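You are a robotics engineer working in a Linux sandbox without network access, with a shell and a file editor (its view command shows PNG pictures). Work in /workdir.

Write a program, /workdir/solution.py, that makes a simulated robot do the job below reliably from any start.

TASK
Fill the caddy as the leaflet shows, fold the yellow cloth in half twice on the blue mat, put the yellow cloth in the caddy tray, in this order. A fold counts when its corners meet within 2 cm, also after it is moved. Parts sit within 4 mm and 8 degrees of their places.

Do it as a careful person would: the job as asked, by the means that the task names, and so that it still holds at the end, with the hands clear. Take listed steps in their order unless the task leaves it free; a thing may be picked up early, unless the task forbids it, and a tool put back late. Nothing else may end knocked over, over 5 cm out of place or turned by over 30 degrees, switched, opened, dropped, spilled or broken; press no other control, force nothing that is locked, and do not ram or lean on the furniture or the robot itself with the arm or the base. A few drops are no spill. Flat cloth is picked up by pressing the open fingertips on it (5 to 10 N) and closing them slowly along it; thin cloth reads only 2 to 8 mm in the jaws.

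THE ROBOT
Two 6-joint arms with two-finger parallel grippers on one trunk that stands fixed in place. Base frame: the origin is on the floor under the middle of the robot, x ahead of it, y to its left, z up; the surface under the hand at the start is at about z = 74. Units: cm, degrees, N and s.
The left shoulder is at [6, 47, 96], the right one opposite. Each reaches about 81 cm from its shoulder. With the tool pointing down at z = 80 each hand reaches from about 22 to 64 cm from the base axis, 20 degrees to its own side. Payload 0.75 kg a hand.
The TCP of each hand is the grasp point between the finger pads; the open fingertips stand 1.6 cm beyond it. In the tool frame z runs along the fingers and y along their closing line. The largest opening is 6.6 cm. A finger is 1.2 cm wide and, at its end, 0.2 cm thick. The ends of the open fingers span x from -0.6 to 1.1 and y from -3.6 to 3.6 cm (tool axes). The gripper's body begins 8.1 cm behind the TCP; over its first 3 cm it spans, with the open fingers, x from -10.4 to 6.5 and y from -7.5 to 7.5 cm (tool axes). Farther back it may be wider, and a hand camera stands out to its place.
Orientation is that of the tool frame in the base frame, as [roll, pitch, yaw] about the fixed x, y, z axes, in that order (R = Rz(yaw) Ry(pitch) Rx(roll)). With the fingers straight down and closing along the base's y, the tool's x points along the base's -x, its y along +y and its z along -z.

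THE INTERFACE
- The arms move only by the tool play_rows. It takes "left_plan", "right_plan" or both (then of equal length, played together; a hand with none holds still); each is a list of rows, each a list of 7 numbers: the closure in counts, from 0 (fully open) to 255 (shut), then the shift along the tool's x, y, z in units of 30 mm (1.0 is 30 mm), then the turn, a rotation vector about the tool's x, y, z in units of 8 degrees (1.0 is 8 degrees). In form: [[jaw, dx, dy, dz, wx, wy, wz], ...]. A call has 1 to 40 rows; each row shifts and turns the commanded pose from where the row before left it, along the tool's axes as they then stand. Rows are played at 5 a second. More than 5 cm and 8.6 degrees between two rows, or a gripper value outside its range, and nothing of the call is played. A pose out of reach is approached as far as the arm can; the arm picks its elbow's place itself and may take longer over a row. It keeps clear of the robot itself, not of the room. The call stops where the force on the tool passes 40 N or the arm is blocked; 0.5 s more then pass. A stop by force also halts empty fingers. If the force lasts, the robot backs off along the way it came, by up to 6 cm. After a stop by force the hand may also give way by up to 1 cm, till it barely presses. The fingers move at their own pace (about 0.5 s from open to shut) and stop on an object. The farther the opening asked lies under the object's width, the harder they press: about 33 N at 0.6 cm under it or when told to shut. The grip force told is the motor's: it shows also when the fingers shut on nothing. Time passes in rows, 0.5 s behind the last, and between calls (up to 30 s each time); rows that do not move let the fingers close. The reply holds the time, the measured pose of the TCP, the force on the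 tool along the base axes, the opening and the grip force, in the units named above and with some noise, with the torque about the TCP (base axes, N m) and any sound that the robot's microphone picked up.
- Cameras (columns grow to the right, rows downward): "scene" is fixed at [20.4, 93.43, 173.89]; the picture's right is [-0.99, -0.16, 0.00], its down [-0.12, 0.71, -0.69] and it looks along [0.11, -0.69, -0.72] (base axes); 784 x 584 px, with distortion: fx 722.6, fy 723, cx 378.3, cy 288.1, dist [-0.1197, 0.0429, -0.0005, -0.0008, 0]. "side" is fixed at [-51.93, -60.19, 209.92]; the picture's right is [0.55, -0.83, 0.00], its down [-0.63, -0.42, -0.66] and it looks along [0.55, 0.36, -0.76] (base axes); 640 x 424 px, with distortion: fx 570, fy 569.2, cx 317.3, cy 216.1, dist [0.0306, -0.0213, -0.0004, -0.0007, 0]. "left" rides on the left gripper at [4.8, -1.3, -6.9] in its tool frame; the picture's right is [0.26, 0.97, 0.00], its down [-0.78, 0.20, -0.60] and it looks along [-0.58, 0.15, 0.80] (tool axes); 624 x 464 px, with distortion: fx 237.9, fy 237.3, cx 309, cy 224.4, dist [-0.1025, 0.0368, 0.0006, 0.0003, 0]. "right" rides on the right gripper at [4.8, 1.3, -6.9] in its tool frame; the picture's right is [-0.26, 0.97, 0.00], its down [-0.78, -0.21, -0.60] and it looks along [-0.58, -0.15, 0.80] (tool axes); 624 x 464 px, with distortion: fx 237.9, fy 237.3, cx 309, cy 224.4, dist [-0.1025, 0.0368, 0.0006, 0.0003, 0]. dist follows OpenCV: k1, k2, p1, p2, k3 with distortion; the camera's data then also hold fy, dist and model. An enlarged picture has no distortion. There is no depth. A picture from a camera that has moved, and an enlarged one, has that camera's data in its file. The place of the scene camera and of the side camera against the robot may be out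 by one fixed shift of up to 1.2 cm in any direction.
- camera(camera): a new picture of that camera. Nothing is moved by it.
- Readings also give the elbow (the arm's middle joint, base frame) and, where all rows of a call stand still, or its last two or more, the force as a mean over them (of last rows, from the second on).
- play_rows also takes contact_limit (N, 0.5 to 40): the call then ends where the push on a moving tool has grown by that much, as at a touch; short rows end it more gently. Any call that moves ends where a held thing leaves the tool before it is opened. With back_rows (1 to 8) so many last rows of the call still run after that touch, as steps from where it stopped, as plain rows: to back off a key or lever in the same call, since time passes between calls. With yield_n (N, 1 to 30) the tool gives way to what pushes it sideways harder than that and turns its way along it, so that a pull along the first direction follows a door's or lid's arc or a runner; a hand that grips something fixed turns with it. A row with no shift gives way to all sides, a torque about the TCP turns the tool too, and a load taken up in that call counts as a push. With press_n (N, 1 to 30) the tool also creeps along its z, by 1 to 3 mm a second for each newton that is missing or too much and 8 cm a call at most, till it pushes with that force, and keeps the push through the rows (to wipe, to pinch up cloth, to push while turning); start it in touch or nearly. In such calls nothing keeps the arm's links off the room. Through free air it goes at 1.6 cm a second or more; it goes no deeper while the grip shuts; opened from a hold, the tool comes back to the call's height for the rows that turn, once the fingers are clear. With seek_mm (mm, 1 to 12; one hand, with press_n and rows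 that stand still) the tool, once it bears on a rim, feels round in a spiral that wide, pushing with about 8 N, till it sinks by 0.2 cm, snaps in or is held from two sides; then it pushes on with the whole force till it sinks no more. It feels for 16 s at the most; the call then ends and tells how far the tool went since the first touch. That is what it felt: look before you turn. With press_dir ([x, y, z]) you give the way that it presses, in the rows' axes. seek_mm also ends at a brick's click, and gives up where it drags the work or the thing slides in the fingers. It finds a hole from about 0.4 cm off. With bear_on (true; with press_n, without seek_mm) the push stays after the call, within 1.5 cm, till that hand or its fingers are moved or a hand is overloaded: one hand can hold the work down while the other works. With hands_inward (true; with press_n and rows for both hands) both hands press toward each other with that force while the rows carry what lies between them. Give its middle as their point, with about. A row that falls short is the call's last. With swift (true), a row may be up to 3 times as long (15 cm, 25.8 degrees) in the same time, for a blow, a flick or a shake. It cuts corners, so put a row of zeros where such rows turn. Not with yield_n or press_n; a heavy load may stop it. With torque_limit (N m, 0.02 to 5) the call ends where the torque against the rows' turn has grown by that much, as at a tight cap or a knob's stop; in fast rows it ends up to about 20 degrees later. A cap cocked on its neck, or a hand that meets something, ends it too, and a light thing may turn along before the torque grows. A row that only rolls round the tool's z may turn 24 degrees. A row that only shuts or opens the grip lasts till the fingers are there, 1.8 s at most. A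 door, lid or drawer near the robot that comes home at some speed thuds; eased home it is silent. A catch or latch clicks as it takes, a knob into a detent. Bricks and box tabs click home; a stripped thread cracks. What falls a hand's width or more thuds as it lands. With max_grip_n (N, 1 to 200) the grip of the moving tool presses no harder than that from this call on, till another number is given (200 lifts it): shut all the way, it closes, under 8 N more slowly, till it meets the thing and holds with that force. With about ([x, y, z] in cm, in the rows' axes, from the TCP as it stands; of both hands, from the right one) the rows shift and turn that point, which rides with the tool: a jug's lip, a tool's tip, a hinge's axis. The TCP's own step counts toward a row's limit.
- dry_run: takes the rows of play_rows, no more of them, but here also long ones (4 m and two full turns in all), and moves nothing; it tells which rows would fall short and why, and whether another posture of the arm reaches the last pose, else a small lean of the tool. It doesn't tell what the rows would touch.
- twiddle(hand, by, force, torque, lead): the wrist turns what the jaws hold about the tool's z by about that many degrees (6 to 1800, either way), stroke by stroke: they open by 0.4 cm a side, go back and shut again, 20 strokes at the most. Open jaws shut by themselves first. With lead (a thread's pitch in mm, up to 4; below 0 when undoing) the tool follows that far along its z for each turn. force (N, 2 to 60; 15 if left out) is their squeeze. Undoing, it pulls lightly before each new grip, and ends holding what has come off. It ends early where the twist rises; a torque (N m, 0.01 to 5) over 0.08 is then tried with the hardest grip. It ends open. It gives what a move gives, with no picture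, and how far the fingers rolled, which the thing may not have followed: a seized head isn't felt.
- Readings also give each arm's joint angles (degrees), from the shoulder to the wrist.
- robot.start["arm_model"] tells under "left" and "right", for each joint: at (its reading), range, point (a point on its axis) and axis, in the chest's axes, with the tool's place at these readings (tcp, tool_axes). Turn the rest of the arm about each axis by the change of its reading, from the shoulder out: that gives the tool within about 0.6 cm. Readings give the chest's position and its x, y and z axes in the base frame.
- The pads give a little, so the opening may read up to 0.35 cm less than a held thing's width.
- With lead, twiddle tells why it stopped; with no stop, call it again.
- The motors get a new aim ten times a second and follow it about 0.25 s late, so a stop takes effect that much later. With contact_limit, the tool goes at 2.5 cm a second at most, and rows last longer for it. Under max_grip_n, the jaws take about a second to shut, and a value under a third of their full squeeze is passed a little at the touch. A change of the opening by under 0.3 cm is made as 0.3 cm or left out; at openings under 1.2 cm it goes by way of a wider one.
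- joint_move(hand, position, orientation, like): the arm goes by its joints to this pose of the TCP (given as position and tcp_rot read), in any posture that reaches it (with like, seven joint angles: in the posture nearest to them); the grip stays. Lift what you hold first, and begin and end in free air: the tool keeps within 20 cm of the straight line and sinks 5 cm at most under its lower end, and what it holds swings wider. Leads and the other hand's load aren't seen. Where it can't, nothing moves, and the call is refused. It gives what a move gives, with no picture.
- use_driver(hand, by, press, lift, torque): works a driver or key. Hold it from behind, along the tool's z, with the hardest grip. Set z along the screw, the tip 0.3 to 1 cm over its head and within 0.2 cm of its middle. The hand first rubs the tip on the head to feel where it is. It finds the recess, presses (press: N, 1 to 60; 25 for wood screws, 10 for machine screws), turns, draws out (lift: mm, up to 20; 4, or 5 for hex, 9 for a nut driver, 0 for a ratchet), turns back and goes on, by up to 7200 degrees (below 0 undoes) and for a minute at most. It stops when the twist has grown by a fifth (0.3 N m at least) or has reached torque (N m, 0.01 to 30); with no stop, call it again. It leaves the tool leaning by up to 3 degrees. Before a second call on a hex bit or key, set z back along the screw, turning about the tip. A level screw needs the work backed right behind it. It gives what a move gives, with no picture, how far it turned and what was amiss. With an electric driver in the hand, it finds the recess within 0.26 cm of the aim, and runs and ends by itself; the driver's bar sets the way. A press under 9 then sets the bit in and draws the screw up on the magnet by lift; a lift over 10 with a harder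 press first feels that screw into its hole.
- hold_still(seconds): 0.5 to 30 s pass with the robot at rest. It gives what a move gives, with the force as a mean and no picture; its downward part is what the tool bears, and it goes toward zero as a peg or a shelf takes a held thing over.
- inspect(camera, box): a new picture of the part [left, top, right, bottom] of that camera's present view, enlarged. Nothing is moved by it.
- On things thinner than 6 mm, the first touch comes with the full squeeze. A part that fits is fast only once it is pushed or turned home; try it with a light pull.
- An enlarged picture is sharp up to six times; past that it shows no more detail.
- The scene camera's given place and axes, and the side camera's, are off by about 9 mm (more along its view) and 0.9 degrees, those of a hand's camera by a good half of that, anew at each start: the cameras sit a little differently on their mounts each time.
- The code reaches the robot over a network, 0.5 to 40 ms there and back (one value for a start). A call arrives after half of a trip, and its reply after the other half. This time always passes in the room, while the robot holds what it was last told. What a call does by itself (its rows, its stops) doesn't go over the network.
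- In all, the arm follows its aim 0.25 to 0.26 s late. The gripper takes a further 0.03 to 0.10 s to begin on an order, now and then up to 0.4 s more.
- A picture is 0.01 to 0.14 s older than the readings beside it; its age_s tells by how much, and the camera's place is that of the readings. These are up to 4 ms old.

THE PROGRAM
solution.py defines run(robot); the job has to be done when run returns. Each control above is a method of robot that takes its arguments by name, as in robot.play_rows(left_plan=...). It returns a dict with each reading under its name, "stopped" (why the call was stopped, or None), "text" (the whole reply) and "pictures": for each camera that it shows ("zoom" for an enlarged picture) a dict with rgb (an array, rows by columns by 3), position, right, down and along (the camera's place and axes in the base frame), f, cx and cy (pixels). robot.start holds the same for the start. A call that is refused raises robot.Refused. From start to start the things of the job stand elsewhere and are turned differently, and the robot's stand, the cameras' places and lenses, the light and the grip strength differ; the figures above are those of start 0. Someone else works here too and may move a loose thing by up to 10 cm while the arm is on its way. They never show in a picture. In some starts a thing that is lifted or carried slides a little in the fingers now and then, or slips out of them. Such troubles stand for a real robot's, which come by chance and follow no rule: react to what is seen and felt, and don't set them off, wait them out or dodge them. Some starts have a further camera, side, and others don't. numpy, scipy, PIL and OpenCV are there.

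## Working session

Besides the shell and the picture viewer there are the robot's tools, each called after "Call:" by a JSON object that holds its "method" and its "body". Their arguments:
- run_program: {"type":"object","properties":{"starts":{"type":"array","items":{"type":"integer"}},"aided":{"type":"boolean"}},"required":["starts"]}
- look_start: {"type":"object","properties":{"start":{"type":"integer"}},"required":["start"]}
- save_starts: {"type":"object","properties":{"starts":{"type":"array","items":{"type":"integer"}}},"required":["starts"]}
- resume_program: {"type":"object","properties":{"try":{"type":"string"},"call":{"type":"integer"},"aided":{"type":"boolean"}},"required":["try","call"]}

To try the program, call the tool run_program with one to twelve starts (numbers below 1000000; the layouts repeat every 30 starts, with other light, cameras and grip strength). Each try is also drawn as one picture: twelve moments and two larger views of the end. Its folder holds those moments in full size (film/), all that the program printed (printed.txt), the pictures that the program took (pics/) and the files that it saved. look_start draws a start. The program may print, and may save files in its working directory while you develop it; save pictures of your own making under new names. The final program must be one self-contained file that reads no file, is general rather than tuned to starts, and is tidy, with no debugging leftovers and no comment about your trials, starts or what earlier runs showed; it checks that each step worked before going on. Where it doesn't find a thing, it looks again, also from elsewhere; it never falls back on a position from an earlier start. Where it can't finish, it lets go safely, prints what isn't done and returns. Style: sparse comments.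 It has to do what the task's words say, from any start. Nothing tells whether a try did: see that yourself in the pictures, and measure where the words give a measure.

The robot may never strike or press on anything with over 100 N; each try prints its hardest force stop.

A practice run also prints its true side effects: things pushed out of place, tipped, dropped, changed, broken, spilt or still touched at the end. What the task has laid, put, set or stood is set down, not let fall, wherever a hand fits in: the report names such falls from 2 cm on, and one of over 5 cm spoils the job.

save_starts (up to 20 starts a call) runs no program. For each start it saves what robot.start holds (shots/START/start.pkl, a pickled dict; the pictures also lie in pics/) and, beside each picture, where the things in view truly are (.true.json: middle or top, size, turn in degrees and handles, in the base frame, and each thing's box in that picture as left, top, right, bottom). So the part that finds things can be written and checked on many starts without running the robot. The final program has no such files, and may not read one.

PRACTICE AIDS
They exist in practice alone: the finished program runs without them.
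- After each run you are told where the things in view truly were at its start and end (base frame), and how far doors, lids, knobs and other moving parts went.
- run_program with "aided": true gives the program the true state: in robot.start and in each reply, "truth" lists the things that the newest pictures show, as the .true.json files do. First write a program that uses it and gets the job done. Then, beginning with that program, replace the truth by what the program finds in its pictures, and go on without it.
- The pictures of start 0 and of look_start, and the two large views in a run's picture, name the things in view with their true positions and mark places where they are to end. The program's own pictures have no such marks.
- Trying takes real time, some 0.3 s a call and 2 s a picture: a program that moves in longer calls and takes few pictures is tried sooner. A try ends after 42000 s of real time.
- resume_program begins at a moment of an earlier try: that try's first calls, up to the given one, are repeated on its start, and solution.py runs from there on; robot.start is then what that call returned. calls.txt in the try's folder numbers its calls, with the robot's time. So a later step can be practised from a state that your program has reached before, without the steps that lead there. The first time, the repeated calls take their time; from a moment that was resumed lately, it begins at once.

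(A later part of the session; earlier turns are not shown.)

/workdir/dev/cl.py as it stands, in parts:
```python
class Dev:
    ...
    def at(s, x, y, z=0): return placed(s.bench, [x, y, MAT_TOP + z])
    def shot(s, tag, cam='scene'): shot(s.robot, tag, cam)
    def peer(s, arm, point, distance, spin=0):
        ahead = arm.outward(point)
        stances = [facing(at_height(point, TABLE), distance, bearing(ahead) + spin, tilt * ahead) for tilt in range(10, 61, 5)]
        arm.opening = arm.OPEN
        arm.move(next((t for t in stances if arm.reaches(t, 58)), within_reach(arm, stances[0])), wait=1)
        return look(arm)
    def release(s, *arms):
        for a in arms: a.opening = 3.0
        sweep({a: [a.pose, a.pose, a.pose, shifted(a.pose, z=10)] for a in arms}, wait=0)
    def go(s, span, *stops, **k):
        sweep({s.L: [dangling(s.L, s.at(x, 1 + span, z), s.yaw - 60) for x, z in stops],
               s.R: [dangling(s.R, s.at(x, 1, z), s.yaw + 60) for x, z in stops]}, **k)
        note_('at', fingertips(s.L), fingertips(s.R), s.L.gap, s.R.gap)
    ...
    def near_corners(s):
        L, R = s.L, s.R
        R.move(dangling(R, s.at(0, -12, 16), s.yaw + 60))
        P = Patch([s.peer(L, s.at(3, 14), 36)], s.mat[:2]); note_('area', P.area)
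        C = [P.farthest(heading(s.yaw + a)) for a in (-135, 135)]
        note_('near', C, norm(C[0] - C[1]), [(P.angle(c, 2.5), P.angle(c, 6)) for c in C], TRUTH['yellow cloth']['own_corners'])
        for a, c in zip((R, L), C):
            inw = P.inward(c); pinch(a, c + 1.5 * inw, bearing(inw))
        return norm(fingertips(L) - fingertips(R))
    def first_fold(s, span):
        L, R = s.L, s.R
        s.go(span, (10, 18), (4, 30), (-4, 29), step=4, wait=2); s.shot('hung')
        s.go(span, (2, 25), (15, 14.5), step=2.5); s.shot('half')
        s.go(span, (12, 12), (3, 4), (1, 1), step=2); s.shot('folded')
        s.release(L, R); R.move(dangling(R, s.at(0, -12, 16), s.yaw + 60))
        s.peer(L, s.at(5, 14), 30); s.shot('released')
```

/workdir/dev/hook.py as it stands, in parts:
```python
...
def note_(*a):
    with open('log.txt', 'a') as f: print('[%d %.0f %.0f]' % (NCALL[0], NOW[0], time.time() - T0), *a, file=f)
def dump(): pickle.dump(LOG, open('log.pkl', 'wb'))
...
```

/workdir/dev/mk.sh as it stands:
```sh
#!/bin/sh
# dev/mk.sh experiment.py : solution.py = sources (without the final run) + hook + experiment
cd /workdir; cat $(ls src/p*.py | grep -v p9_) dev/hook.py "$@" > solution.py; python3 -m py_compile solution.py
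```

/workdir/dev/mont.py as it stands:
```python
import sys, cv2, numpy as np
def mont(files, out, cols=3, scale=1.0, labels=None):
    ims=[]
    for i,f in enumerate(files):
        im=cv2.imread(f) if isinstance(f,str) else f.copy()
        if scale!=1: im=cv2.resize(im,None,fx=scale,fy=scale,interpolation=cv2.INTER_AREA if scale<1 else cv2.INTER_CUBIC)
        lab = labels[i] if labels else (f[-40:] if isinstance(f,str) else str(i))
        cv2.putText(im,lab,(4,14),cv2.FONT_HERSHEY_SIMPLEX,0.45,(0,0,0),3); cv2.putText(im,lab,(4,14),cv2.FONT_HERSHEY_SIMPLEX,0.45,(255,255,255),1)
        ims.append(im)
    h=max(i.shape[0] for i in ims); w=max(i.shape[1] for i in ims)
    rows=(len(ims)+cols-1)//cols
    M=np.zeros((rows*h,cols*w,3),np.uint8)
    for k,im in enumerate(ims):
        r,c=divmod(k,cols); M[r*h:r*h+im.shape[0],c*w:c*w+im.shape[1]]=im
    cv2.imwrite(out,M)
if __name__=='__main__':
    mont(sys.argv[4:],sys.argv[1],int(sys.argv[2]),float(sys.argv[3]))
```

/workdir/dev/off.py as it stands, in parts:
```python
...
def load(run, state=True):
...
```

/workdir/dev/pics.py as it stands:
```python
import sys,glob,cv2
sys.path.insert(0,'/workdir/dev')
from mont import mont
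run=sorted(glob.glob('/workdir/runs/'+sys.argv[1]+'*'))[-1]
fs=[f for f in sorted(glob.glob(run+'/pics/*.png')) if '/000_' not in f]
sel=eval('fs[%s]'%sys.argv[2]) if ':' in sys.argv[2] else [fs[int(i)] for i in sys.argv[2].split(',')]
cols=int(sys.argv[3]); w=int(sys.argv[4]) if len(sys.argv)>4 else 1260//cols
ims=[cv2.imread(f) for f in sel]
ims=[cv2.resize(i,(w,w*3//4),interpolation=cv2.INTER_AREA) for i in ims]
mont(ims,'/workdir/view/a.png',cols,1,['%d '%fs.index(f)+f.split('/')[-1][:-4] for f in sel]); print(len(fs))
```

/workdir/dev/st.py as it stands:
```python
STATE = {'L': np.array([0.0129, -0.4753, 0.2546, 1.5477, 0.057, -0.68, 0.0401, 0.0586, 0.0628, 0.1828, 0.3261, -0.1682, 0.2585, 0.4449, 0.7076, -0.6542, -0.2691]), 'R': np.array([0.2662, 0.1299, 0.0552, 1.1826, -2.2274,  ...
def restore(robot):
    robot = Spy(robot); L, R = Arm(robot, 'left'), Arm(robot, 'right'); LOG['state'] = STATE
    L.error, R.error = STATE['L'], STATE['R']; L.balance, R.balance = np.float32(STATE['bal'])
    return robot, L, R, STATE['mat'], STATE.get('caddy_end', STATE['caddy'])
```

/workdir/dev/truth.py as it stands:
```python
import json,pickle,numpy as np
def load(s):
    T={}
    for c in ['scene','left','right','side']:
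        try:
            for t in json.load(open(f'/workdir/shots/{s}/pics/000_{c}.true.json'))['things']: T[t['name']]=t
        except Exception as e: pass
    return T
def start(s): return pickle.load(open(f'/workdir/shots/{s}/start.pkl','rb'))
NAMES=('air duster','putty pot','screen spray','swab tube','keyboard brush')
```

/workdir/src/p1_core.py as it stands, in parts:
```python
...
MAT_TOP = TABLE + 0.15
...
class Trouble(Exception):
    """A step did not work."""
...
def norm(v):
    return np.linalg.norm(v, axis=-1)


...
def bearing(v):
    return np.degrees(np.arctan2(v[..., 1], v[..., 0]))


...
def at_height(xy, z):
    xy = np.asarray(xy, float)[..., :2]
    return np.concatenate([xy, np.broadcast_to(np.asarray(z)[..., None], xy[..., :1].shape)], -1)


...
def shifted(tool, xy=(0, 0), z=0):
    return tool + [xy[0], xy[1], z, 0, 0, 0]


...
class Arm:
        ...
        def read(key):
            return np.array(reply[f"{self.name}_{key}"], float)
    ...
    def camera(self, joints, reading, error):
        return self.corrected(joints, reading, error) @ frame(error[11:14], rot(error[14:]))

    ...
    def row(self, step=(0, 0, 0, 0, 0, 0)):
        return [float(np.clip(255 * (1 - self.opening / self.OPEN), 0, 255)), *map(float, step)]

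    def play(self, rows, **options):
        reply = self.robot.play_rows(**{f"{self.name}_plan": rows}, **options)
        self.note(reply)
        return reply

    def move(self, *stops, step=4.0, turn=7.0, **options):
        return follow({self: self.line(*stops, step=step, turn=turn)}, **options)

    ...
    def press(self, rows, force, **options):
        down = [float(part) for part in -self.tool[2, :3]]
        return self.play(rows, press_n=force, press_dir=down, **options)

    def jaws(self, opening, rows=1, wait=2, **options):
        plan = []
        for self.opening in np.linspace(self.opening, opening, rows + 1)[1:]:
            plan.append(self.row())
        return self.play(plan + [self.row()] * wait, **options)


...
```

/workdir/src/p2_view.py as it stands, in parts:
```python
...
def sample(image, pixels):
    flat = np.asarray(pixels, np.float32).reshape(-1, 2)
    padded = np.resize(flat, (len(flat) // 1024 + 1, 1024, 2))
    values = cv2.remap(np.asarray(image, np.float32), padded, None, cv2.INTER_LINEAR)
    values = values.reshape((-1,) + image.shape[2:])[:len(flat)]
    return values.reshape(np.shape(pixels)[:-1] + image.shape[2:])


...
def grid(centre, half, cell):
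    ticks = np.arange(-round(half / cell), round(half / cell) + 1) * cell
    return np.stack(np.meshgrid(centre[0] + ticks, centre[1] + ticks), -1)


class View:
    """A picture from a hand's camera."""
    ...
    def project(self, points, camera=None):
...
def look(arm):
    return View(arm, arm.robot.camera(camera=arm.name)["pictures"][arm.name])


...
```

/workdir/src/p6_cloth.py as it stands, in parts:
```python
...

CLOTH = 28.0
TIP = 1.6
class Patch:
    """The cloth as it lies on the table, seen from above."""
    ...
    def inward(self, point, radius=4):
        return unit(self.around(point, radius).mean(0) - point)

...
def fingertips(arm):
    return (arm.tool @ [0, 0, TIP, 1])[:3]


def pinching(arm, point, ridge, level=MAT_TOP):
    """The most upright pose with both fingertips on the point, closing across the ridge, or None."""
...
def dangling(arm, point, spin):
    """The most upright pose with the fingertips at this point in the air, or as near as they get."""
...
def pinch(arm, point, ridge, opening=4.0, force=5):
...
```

View /workdir/view/a.png

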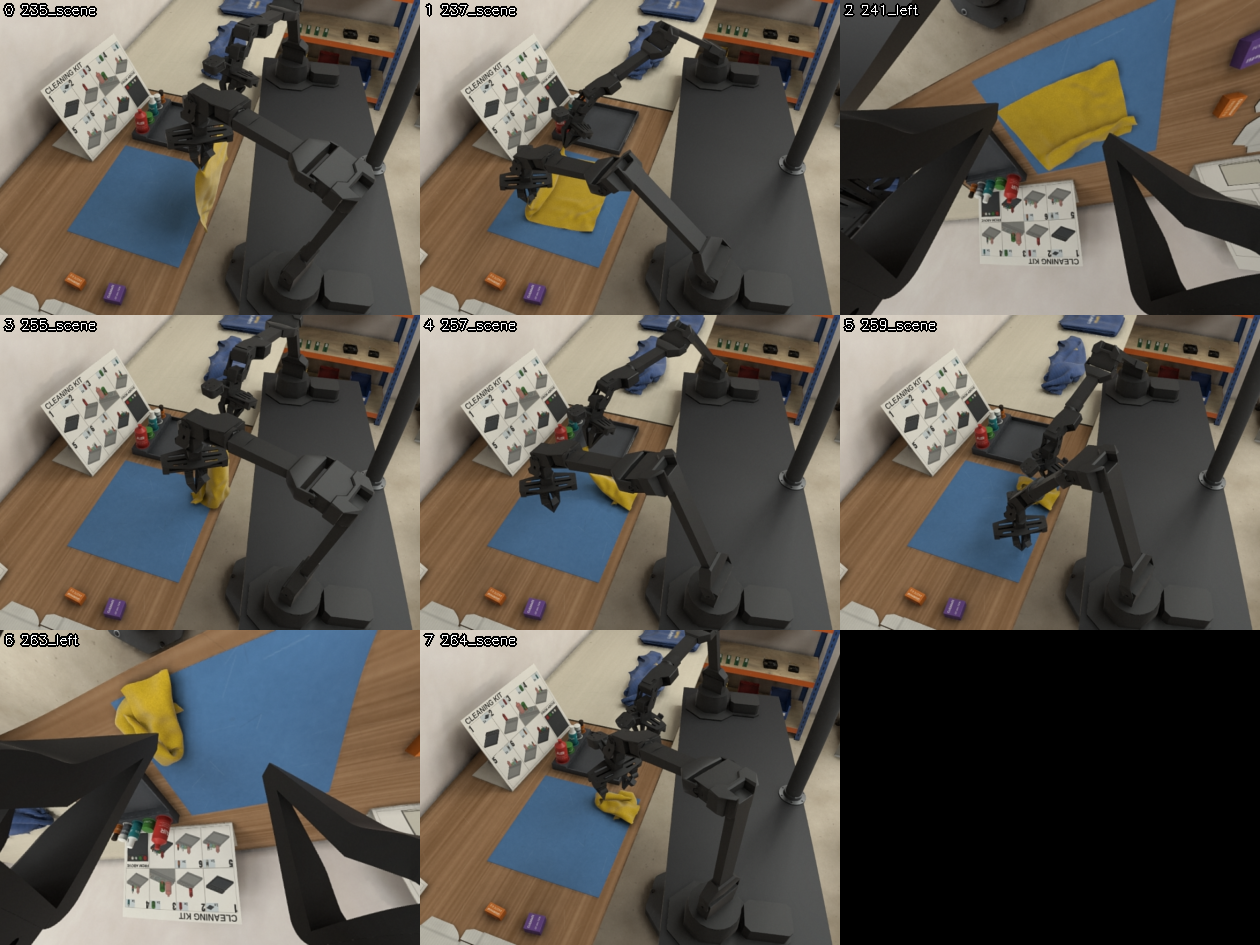

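```bash
cd /workdir && cat >> dev/off.py <<'EOF'
def top(D,i,centre,half=22,cell=.07,z=74.35):
    l=D['views'][i]; sp=grid((0,0),half,cell); sp=np.stack([centre[0]-sp[...,1],centre[1]-sp[...,0]],-1)
    if l['cam'] in D['arms']: v=D['view'](i); cam=v.frame
    else: v=View(D['arms']['left'],dict(l['pic'],rgb=cv2.imread(D['files'][i]))); cam=v.reading
    im=np.uint8(sample(cv2.imread(D['files'][i]),v.project(at_height(sp,z),cam)))
    for t in l['reply'].get('truth') or []:
        if t['name']=='yellow cloth':
            for n,c in enumerate(t['own_corners']):
                p=(int((centre[1]-c[1]+half)/cell),int((centre[0]-c[0]+half)/cell)); cv2.circle(im,p,2,(0,0,255),-1); cv2.putText(im,str(n),p,0,.5,(0,0,255))
    return im
EOF
cat > dev/t1.py <<'EOF'
from off import *
D=load('016*'); E=load('015*')
mont([top(D,2,(48,16)),top(E,15,(48,16))],'/workdir/view/a.png',2,1)
print(Patch([E['view'](0)],(48,16)).area)
EOF
cd dev; python3 t1.py
```

```text
259.28000000000003
```

View /workdir/view/a.png

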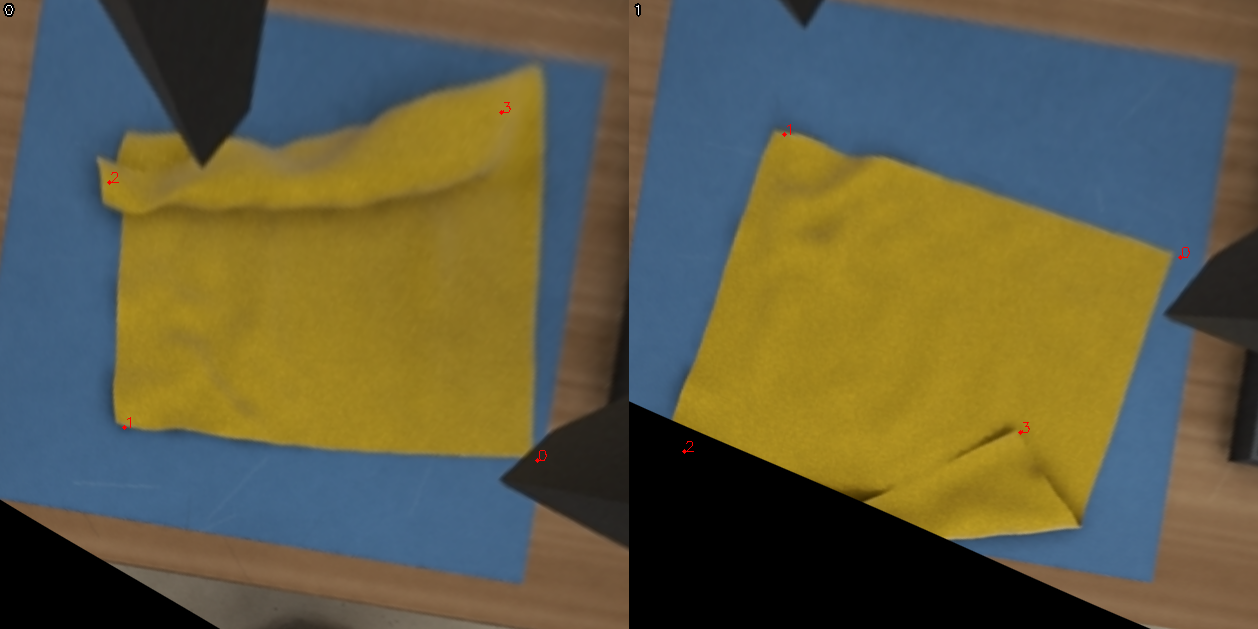

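```bash
cd /workdir && sed -i 's/^CLOTH = 28.0/CLOTH = 29.5/' src/p6_cloth.py && cat > dev/x5.py <<'EOF'
def run(robot):
    d = Dev(*restore(robot)); L = d.L
    try:
        look(L)
        rows = []
        for L.opening in np.linspace(4, 0, 7)[1:]: rows.append(L.row())
        r = L.press(rows + [L.row()] * 2, 5); note_(r['text'][:400].replace('\n', '|'), L.gap, L.grip); look(L)
        r = L.play([L.row()] * 3); note_(L.gap, L.grip); look(L)
        L.move(shifted(L.pose, z=2), step=1, wait=1); note_(L.gap, L.grip); look(L)
        if L.gap > .05: d.first_fold(26.3)
    except Trouble as e: print(e)
    finally: dump(); print('t', NOW[0], round(time.time() - T0))
EOF
dev/mk.sh dev/st.py dev/cl.py dev/x5.py
```

```text
(no output)
```

Call:
{"method": "resume_program", "body": {"try": "016_start0", "call": 212, "aided": true}}

```text
start 0: the program ran to its end; ended at 357 s after 7 calls; force stops 0; side effects: screen cloth is still touched; picture: runs/017_start0/film.png
truly, at the start (base frame, cm): air duster middle [32.5, -5.3, 79.9], turned -26.0 degrees; putty pot middle [27.5, -19.3, 76.8], turned 145.0 degrees; screen spray middle [33.4, -12.1, 79.3], turned 169.0 degrees; swab tube middle [28.5, -10.8, 78.0], turned -97.0 degrees; keyboard brush middle [26.7, -27.7, 77.8], turned -112.0 degrees; yellow cloth middle [53.8, 16.8, 76.0], its own corners [[41.8, 19.5, 75.6], [45.9, 15.8, 74.3], [55.4, 5.0, 74.3], [58.7, 21.7, 77.6]], 29% lying open; blue mat top [50.5, 17.5, 74.2], turned -100.0 degrees; caddy tray top [46.5, -17.3, 74.4], turned -100.0 degrees; caddy middle [49.5, -17.8, 75.5], turned -100.0 degrees
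truly, at the end (base frame, cm): air duster middle [60.3, -11.9, 80.3], turned -81.0 degrees; putty pot middle [59.4, -17.2, 77.2], turned 153.0 degrees; screen spray middle [58.6, -22.1, 79.7], turned -127.0 degrees; swab tube middle [57.8, -26.3, 78.4], turned -74.0 degrees; keyboard brush middle [57.2, -30.1, 78.2], turned -94.0 degrees; yellow cloth middle [50.5, 13.9, 74.7], its own corners [[36.8, -0.1, 75.9], [38.7, 27.5, 74.8], [55.9, 29.4, 76.0], [63.4, 2.0, 74.7]], 71% lying open; blue mat top [50.5, 17.5, 74.2], turned -100.0 degrees; caddy tray top [45.6, -18.2, 74.4], turned -100.0 degrees; fan carton middle [50.7, 51.4, 75.2], turned -93.0 degrees; caddy middle [48.5, -18.7, 75.5], turned -100.0 degrees; paste carton middle [62.6, 49.9, 75.1], turned -16.0 degrees; white spares box right front ear middle [47.6, 60.8, 74.1], turned to -0.0 degrees (shut 90.0, open 0.0); white spares box right side middle [57.3, 59.1, 74.1], turned to 0.0 degrees (shut 90.0, open 0.0); white spares box right back ear middle [66.6, 57.6, 74.1], turned to 0.0 degrees (shut 90.0, open 0.0); leaflet middle [77.9, -18.1, 87.3], turned -106.0 degrees
truly, parts that move: white spares box right side turns from 90 (shut) to 0 (open) degrees: 0 at the start, 0 to 0 on the way, 0 at the end; white spares box right back ear turns from 90 (shut) to 0 (open) degrees: 0 at the start, 0 to 0 on the way, 0 at the end; white spares box right front ear turns from 90 (shut) to 0 (open) degrees: -0 at the start, -0 to -0 on the way, -0 at the end; white spares box right lid wing turns from 90 (shut) to 0 (open) degrees: 0 at the start, 0 to 0 on the way, 0 at the end
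t 357.4 97
```

```bash
cd /workdir && cut -c1-460 runs/017*/log.txt; python3 dev/pics.py 017 : 3
```

```text
[0 348 69] bench [31.86  3.31 -9.  ]
[2 355 89] time: 354.7|left_position: [41.45, 28.02, 75.93]|left_tcp_rot: [-178.9, 0.9, 130.3]|left_force: [-0.9, -3.3, 9.3]|left_mean force: [-0.29, -2.26, 10.04]|left_torque: [-0.04, -0.07, -0.05]|left_finger_gap: 0.68|left_grasp_force: 4.3|left_joint angles: [27.5, 31.0, 0.0, 108.4, 2.1, 40.3, -23.9]|left_elbow: [24.19, 37.5, 118.71]|right_position: [38.45, 0.52, 76.78]|right_tcp_rot: [-177.2, 2.4, -135.4 0.68 4.3
[4 356 93] 0.68 4.5
[6 357 97] STOP play_rows stopped in row 3 (left hand): the held thing left the tool; the commanded pose is now the measured one
[6 357 97] 0.0 19.7
4
```

View /workdir/view/a.png

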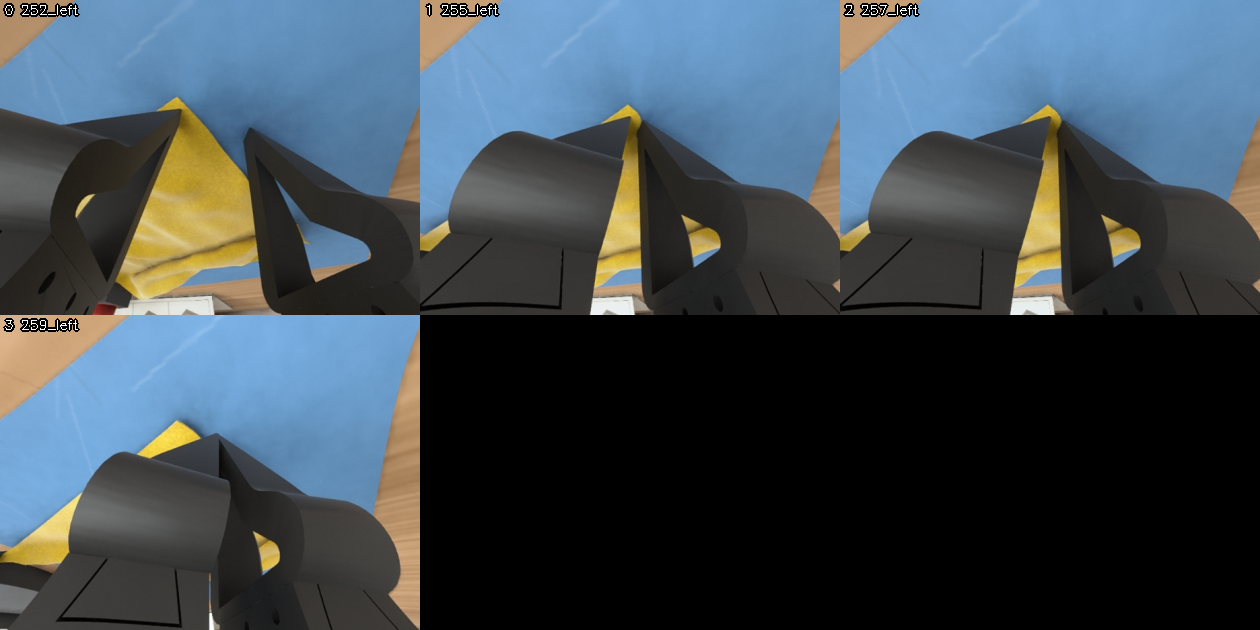

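```bash
cd /workdir && python3 - <<'EOF'
p='dev/cl.py'; s=open(p).read()
s=s.replace("""            inw = P.inward(c); pinch(a, c + 1.5 * inw, bearing(inw))
        return""","""            s.take_corner(a, c, P.inward(c))
        return""")
s=s[:s.index("    def first_fold")]+'''    def take_corner(s, arm, c, inw):
        for n in range(3):
            arm.opening = arm.OPEN
            arm.move(shifted(pinching(arm, c + 2 * inw, bearing(inw)), z=10), wait=1)
            P = Patch([look(arm)], c); rim = P.rim[norm(P.rim - c) < 6]; new = rim[(rim @ inw).argmin()]
            note_('corner moved', new - c); c = new
            pinch(arm, c + 2.1 * inw, bearing(inw), 3.4)
            if arm.gap > .06: return
        raise Trouble('no pinch')
    def first_fold(s, span):
        L, R = s.L, s.R; note_('span', span)
        s.go(span, (10, 18), (4, 31), (-5, 30), step=4, wait=2); s.shot('hung')
        s.go(span, (1, 26), (14, 15), step=2.5); s.shot('half'); look(L); look(R)
        s.go(span, (12, 12), (3.5, 4), (1.5, 1), step=2); s.shot('folded')
        s.release(L, R); R.move(dangling(R, s.at(0, -12, 16), s.yaw + 60))
        s.peer(L, s.at(5, 14), 30); s.shot('released')
'''
open(p,'w').write(s)
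EOF
cat > dev/x5.py <<'EOF'
def run(robot):
    d = Dev(*restore(robot)); L = d.L
    try:
        d.first_fold(d.near_corners() - .5)
    except Trouble as e: print(e)
    finally: dump(); print('t', NOW[0], round(time.time() - T0))
EOF
dev/mk.sh dev/st.py dev/cl.py dev/x5.py
```

```text
(no output)
```

Call:
{"method": "resume_program", "body": {"try": "016_start0", "call": 201, "aided": true}}

```text
start 0: the program ran to its end; ended at 401 s after 45 calls; force stops 0; side effects: none; picture: runs/018_start0/film.png
truly, at the start (base frame, cm): air duster middle [32.5, -5.3, 79.9], turned -26.0 degrees; putty pot middle [27.5, -19.3, 76.8], turned 145.0 degrees; screen spray middle [33.4, -12.1, 79.3], turned 169.0 degrees; swab tube middle [28.5, -10.8, 78.0], turned -97.0 degrees; keyboard brush middle [26.7, -27.7, 77.8], turned -112.0 degrees; yellow cloth middle [53.8, 16.8, 76.0], its own corners [[41.8, 19.5, 75.6], [45.9, 15.8, 74.3], [55.4, 5.0, 74.3], [58.7, 21.7, 77.6]], 29% lying open; blue mat top [50.5, 17.5, 74.2], turned -100.0 degrees; caddy tray top [46.5, -17.3, 74.4], turned -100.0 degrees; caddy middle [49.5, -17.8, 75.5], turned -100.0 degrees
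truly, at the end (base frame, cm): air duster middle [60.3, -11.9, 80.3], turned -81.0 degrees; putty pot middle [59.4, -17.2, 77.2], turned 153.0 degrees; screen spray middle [58.6, -22.1, 79.7], turned -127.0 degrees; swab tube middle [57.8, -26.3, 78.4], turned -74.0 degrees; keyboard brush middle [57.2, -30.1, 78.2], turned -94.0 degrees; yellow cloth middle [40.4, 14.1, 74.5], its own corners [[31.4, 1.7, 75.5], [36.6, 30.0, 74.7], [32.9, 28.3, 74.3], [33.2, -1.1, 74.6]], 52% lying open; blue mat top [50.5, 17.5, 74.2], turned -100.0 degrees; caddy tray top [45.6, -18.2, 74.4], turned -100.0 degrees; caddy middle [48.5, -18.7, 75.5], turned -100.0 degrees; fan carton middle [50.7, 51.4, 75.2], turned -93.0 degrees
truly, parts that move: white spares box right side turns from 90 (shut) to 0 (open) degrees: 0 at the start, 0 to 0 on the way, 0 at the end; white spares box right back ear turns from 90 (shut) to 0 (open) degrees: 0 at the start, 0 to 0 on the way, 0 at the end; white spares box right front ear turns from 90 (shut) to 0 (open) degrees: -0 at the start, -0 to -0 on the way, -0 at the end; white spares box right lid wing turns from 90 (shut) to 0 (open) degrees: 0 at the start, 0 to 0 on the way, 0 at the end
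t 400.9 186
```

```bash
cd /workdir && grep -v "pinch at\|pressed" runs/018*/log.txt | cut -c1-200; python3 dev/pics.py 018 1: 3
```

```text
[0 328 29] bench [31.86  3.31 -9.  ]
[3 332 32] area 678.4000000000001
[3 332 32] near [array([38.01,  1.86]), array([40.41, 29.66])] 27.903404810166087 [(133.47624795367662, 109.11662898380347), (123.9422302426997, 104.27831871380985)] [[37.8, 0.4, 74.4], [40.1, 29.3, 7
[5 334 34] corner moved [ 0.2 -1. ]
[9 347 54] closed [0.42 0.42 0.4 ] 0.19 33.1 [-6.4 -9.8  9.7]
[10 348 57] lifted 2 [-0.5  -0.66  0.53] 0.19
[12 350 62] corner moved [-1.  -1.6]
[16 358 83] closed [ 0.5  -0.39  0.26] 0.0 25.7 [-0.9 -0.3  9.8]
[17 359 86] lifted 2 [-0.58  0.28  1.37] 0.0
[19 360 90] corner moved [-0.6  0. ]
[23 368 111] closed [ 0.1  -0.16  0.25] 0.0 26.3 [ 1.2 -1.6  8.3]
[24 370 114] STOP play_rows stopped in row 3 (left hand): the held thing left the tool; the commanded pose is now the measured one
[24 370 114] lifted 2 [-0.04  0.19  1.67] 0.0
[26 371 118] corner moved [-0.6 -0.2]
[31 384 151] closed [ 0.63 -0.26  0.24] 0.25 5.1 [-5.2  3.9  8.7]
[32 385 154] lifted 2 [-0.36  0.03  1.36] 0.22
[32 385 154] span 24.615765250417756
[33 389 162] at [ 30.88  29.32 104.47] [ 26.85   5.17 103.08] 0.19 0.19
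[34 389 163] SHOT hung True [[25.3, 3.0, 103.5], [30.2, 31.2, 104.0], [32.8, 30.8, 75.8], [25.5, 3.0, 77.5]] 0.12 104.7 {}
[35 391 168] at [49.38 26.46 88.58] [45.94  2.53 89.29] 0.19 0.19
[36 391 169] SHOT half True [[44.3, 0.2, 89.6], [48.7, 28.2, 88.3], [33.0, 28.2, 74.3], [33.4, -1.0, 74.6]] 0.54 89.9 {}
[39 394 177] at [37.81 28.4  75.3 ] [33.49  3.93 74.92] 0.19 0.19
[40 394 178] SHOT folded True [[32.0, 1.8, 75.9], [37.1, 30.1, 74.9], [33.1, 28.3, 74.3], [33.3, -1.0, 74.6]] 0.52 76.2 {}
[45 401 186] SHOT released True [[31.4, 1.7, 75.5], [36.6, 30.0, 74.7], [32.9, 28.3, 74.3], [33.2, -1.1, 74.6]] 0.52 75.8 {}
12
```

View /workdir/view/a.png

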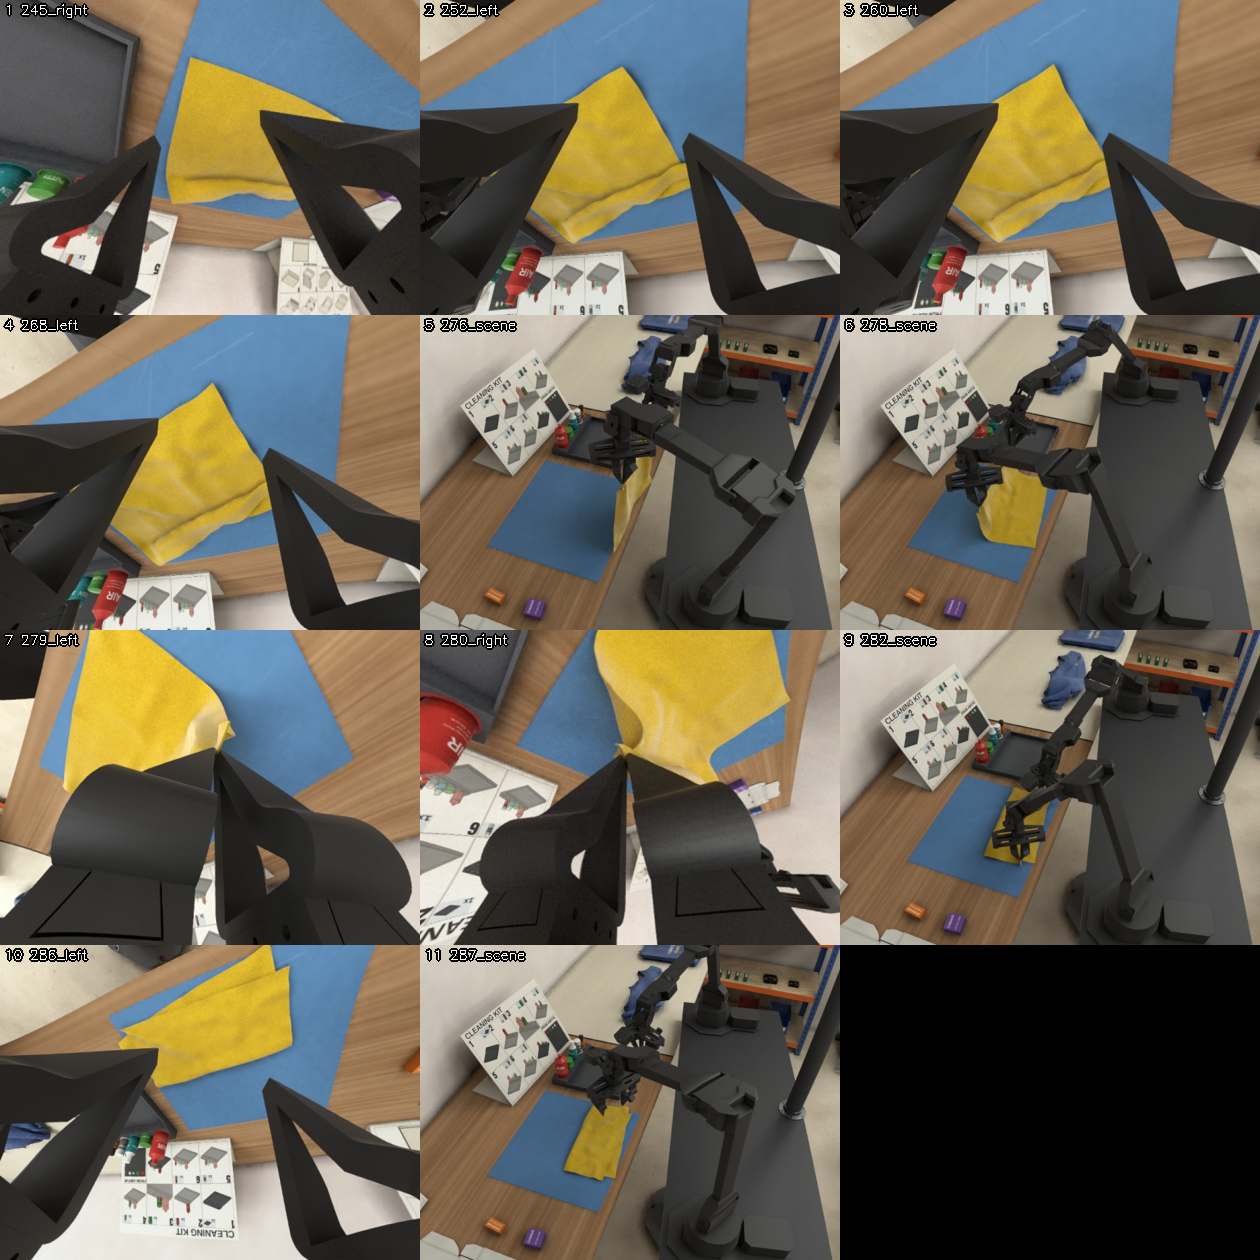

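```bash
cd /workdir
cat > dev/x5.py <<'EOF'
def run(robot):
    d = Dev(*restore(robot)); L = d.L
    try:
        for n, (op, F, rows) in enumerate([(6.6, 5, 6), (6.6, 10, 6), (4, 10, 6), (4, 5, 6), (5, 8, 2), (5, 8, 12), (3, 12, 4), (5, 3, 6)]):
            d.robot.camera(camera='scene'); C = np.array(TRUTH['yellow cloth']['own_corners']); side = 1 - 2 * (n % 2)
            C = C[[1, 2]] if side > 0 else C[[0, 3]]
            p = np.array([C[:, 0].max() + 6.0, side * ((side * C[:, 1]).min() - 2.2) + .5])
            tool = pinching(L, p, -90); L.opening = op
            L.move(shifted(tool, z=5), shifted(tool, z=.5), wait=1)
            L.press([L.row()] * 5, F); z = fingertips(L)[2] - MAT_TOP; f = L.force; look(L); t0 = NOW[0]
            plan = []
            for L.opening in np.linspace(op, 0, rows + 1)[1:]: plan.append(L.row())
            L.press(plan + [L.row()], F); g = (float(L.gap), float(L.grip), round(NOW[0] - t0, 1))
            L.move(shifted(tool, z=7), step=2, wait=1); look(L)
            note_(op, F, rows, 'z %.2f' % z, f, g, L.gap, 'up %.1f' % (fingertips(L)[2] - MAT_TOP), C.tolist(), [TRUTH['yellow cloth']['own_corners'][i] for i in ([1, 2] if side > 0 else [0, 3])])
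            L.move(shifted(tool, z=.6), step=2, wait=0); L.jaws(op, 2, 1); L.move(shifted(tool, z=5))
    except Trouble as e: print(e)
    finally: dump(); print('t', NOW[0], round(time.time() - T0))
EOF
dev/mk.sh dev/st.py dev/cl.py dev/x5.py
```

```text
(no output)
```

Call:
{"method": "resume_program", "body": {"try": "018_start0", "call": 246, "aided": true}}

```text
start 0: the program ran to its end; ended at 518 s after 80 calls; force stops 0; side effects: none; picture: runs/019_start0/film.png
truly, at the start (base frame, cm): air duster middle [32.5, -5.3, 79.9], turned -26.0 degrees; putty pot middle [27.5, -19.3, 76.8], turned 145.0 degrees; screen spray middle [33.4, -12.1, 79.3], turned 169.0 degrees; swab tube middle [28.5, -10.8, 78.0], turned -97.0 degrees; keyboard brush middle [26.7, -27.7, 77.8], turned -112.0 degrees; yellow cloth middle [53.8, 16.8, 76.0], its own corners [[41.8, 19.5, 75.6], [45.9, 15.8, 74.3], [55.4, 5.0, 74.3], [58.7, 21.7, 77.6]], 29% lying open; blue mat top [50.5, 17.5, 74.2], turned -100.0 degrees; caddy tray top [46.5, -17.3, 74.4], turned -100.0 degrees; caddy middle [49.5, -17.8, 75.5], turned -100.0 degrees
truly, at the end (base frame, cm): air duster middle [60.3, -11.9, 80.3], turned -81.0 degrees; putty pot middle [59.4, -17.2, 77.2], turned 153.0 degrees; screen spray middle [58.6, -22.1, 79.7], turned -127.0 degrees; swab tube middle [57.8, -26.3, 78.4], turned -74.0 degrees; keyboard brush middle [57.2, -30.1, 78.2], turned -94.0 degrees; yellow cloth middle [41.9, 12.0, 74.9], its own corners [[32.9, 0.6, 75.0], [46.0, 24.8, 74.5], [35.7, 26.4, 74.3], [35.8, 0.6, 74.3]], 45% lying open; blue mat top [50.5, 17.5, 74.2], turned -100.0 degrees; caddy tray top [45.6, -18.2, 74.4], turned -100.0 degrees; caddy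 middle [48.5, -18.7, 75.5], turned -100.0 degrees; leaflet middle [77.9, -18.1, 87.3], turned -106.0 degrees
truly, parts that move: white spares box right back ear turns from 90 (shut) to 0 (open) degrees: 0 at the start, 0 to 0 on the way, 0 at the end; white spares box right side turns from 90 (shut) to 0 (open) degrees: 0 at the start, 0 to 0 on the way, 0 at the end; white spares box right lid wing turns from 90 (shut) to 0 (open) degrees: 0 at the start, 0 to 0 on the way, 0 at the end; white spares box right front ear turns from 90 (shut) to 0 (open) degrees: -0 at the start, -0 to -0 on the way, -0 at the end
t 518.4 439
```

```bash
cd /workdir && cut -c1-220 runs/019*/log.txt; python3 dev/pics.py 019 2::3 4
```

```text
[0 401 154] bench [31.86  3.31 -9.  ]
[7 409 173] 6.6 5 6 z 0.36 [-2.2  1.6  8.4] (0.5, 32.9, 2.8) 0.5 up 6.6 [[36.6, 30.0, 74.7], [32.9, 28.3, 74.3]] [[40.7, 30.3, 77.1], [40.4, 29.8, 74.3]]
[17 426 228] 6.6 10 6 z 0.28 [-6.3  8.3 14.9] (0.34, 8.2, 7.4) 0.34 up 5.6 [[31.9, 4.8, 75.3], [33.7, 2.0, 74.6]] [[36.5, 3.7, 76.5], [38.1, 2.5, 76.2]]
[27 439 260] 4 10 6 z 0.34 [-3.4  1.8 17.9] (0.22, 32.8, 2.6) 0.22 up 6.3 [[37.5, 30.7, 74.7], [34.3, 29.6, 74.3]] [[39.9, 32.0, 78.2], [34.3, 30.5, 74.3]]
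[37 451 292] 4 5 6 z 0.28 [-7.5  9.4 10.6] (0.22, 26.8, 3.2) 0.19 up 6.1 [[30.7, 4.8, 74.9], [34.3, 2.6, 74.3]] [[34.9, 2.9, 74.7], [35.8, 2.6, 74.4]]
[47 467 332] 5 8 2 z 0.35 [-3.2  1.5 14.8] (0.53, 6.1, 6.6) 0.28 up 6.4 [[39.3, 29.5, 74.6], [33.6, 28.2, 74.3]] [[44.4, 29.4, 75.2], [34.1, 29.7, 74.3]]
[57 486 378] 5 8 12 z 0.29 [-7.3  9.  11.6] (0.37, 10.2, 9.4) 0.37 up 5.7 [[32.4, 4.1, 75.0], [34.8, 3.2, 74.3]] [[37.0, 3.1, 74.4], [39.6, 2.7, 75.5]]
[67 497 399] 3 12 4 z 0.29 [-6.7  4.2 18.3] (0.0, 25.8, 1.8) 0.0 up 5.8 [[44.5, 26.3, 74.5], [33.3, 27.0, 74.3]] [[45.9, 26.6, 74.5], [35.2, 28.0, 74.3]]
[77 514 432] 5 3 6 z 0.33 [-8.9 10.3  9.4] (0.78, 3.5, 8.0) 0.31 up 6.0 [[33.4, 1.8, 75.0], [37.9, 1.4, 74.3]] [[37.0, -0.4, 74.9], [39.0, 0.6, 74.3]]
25
```

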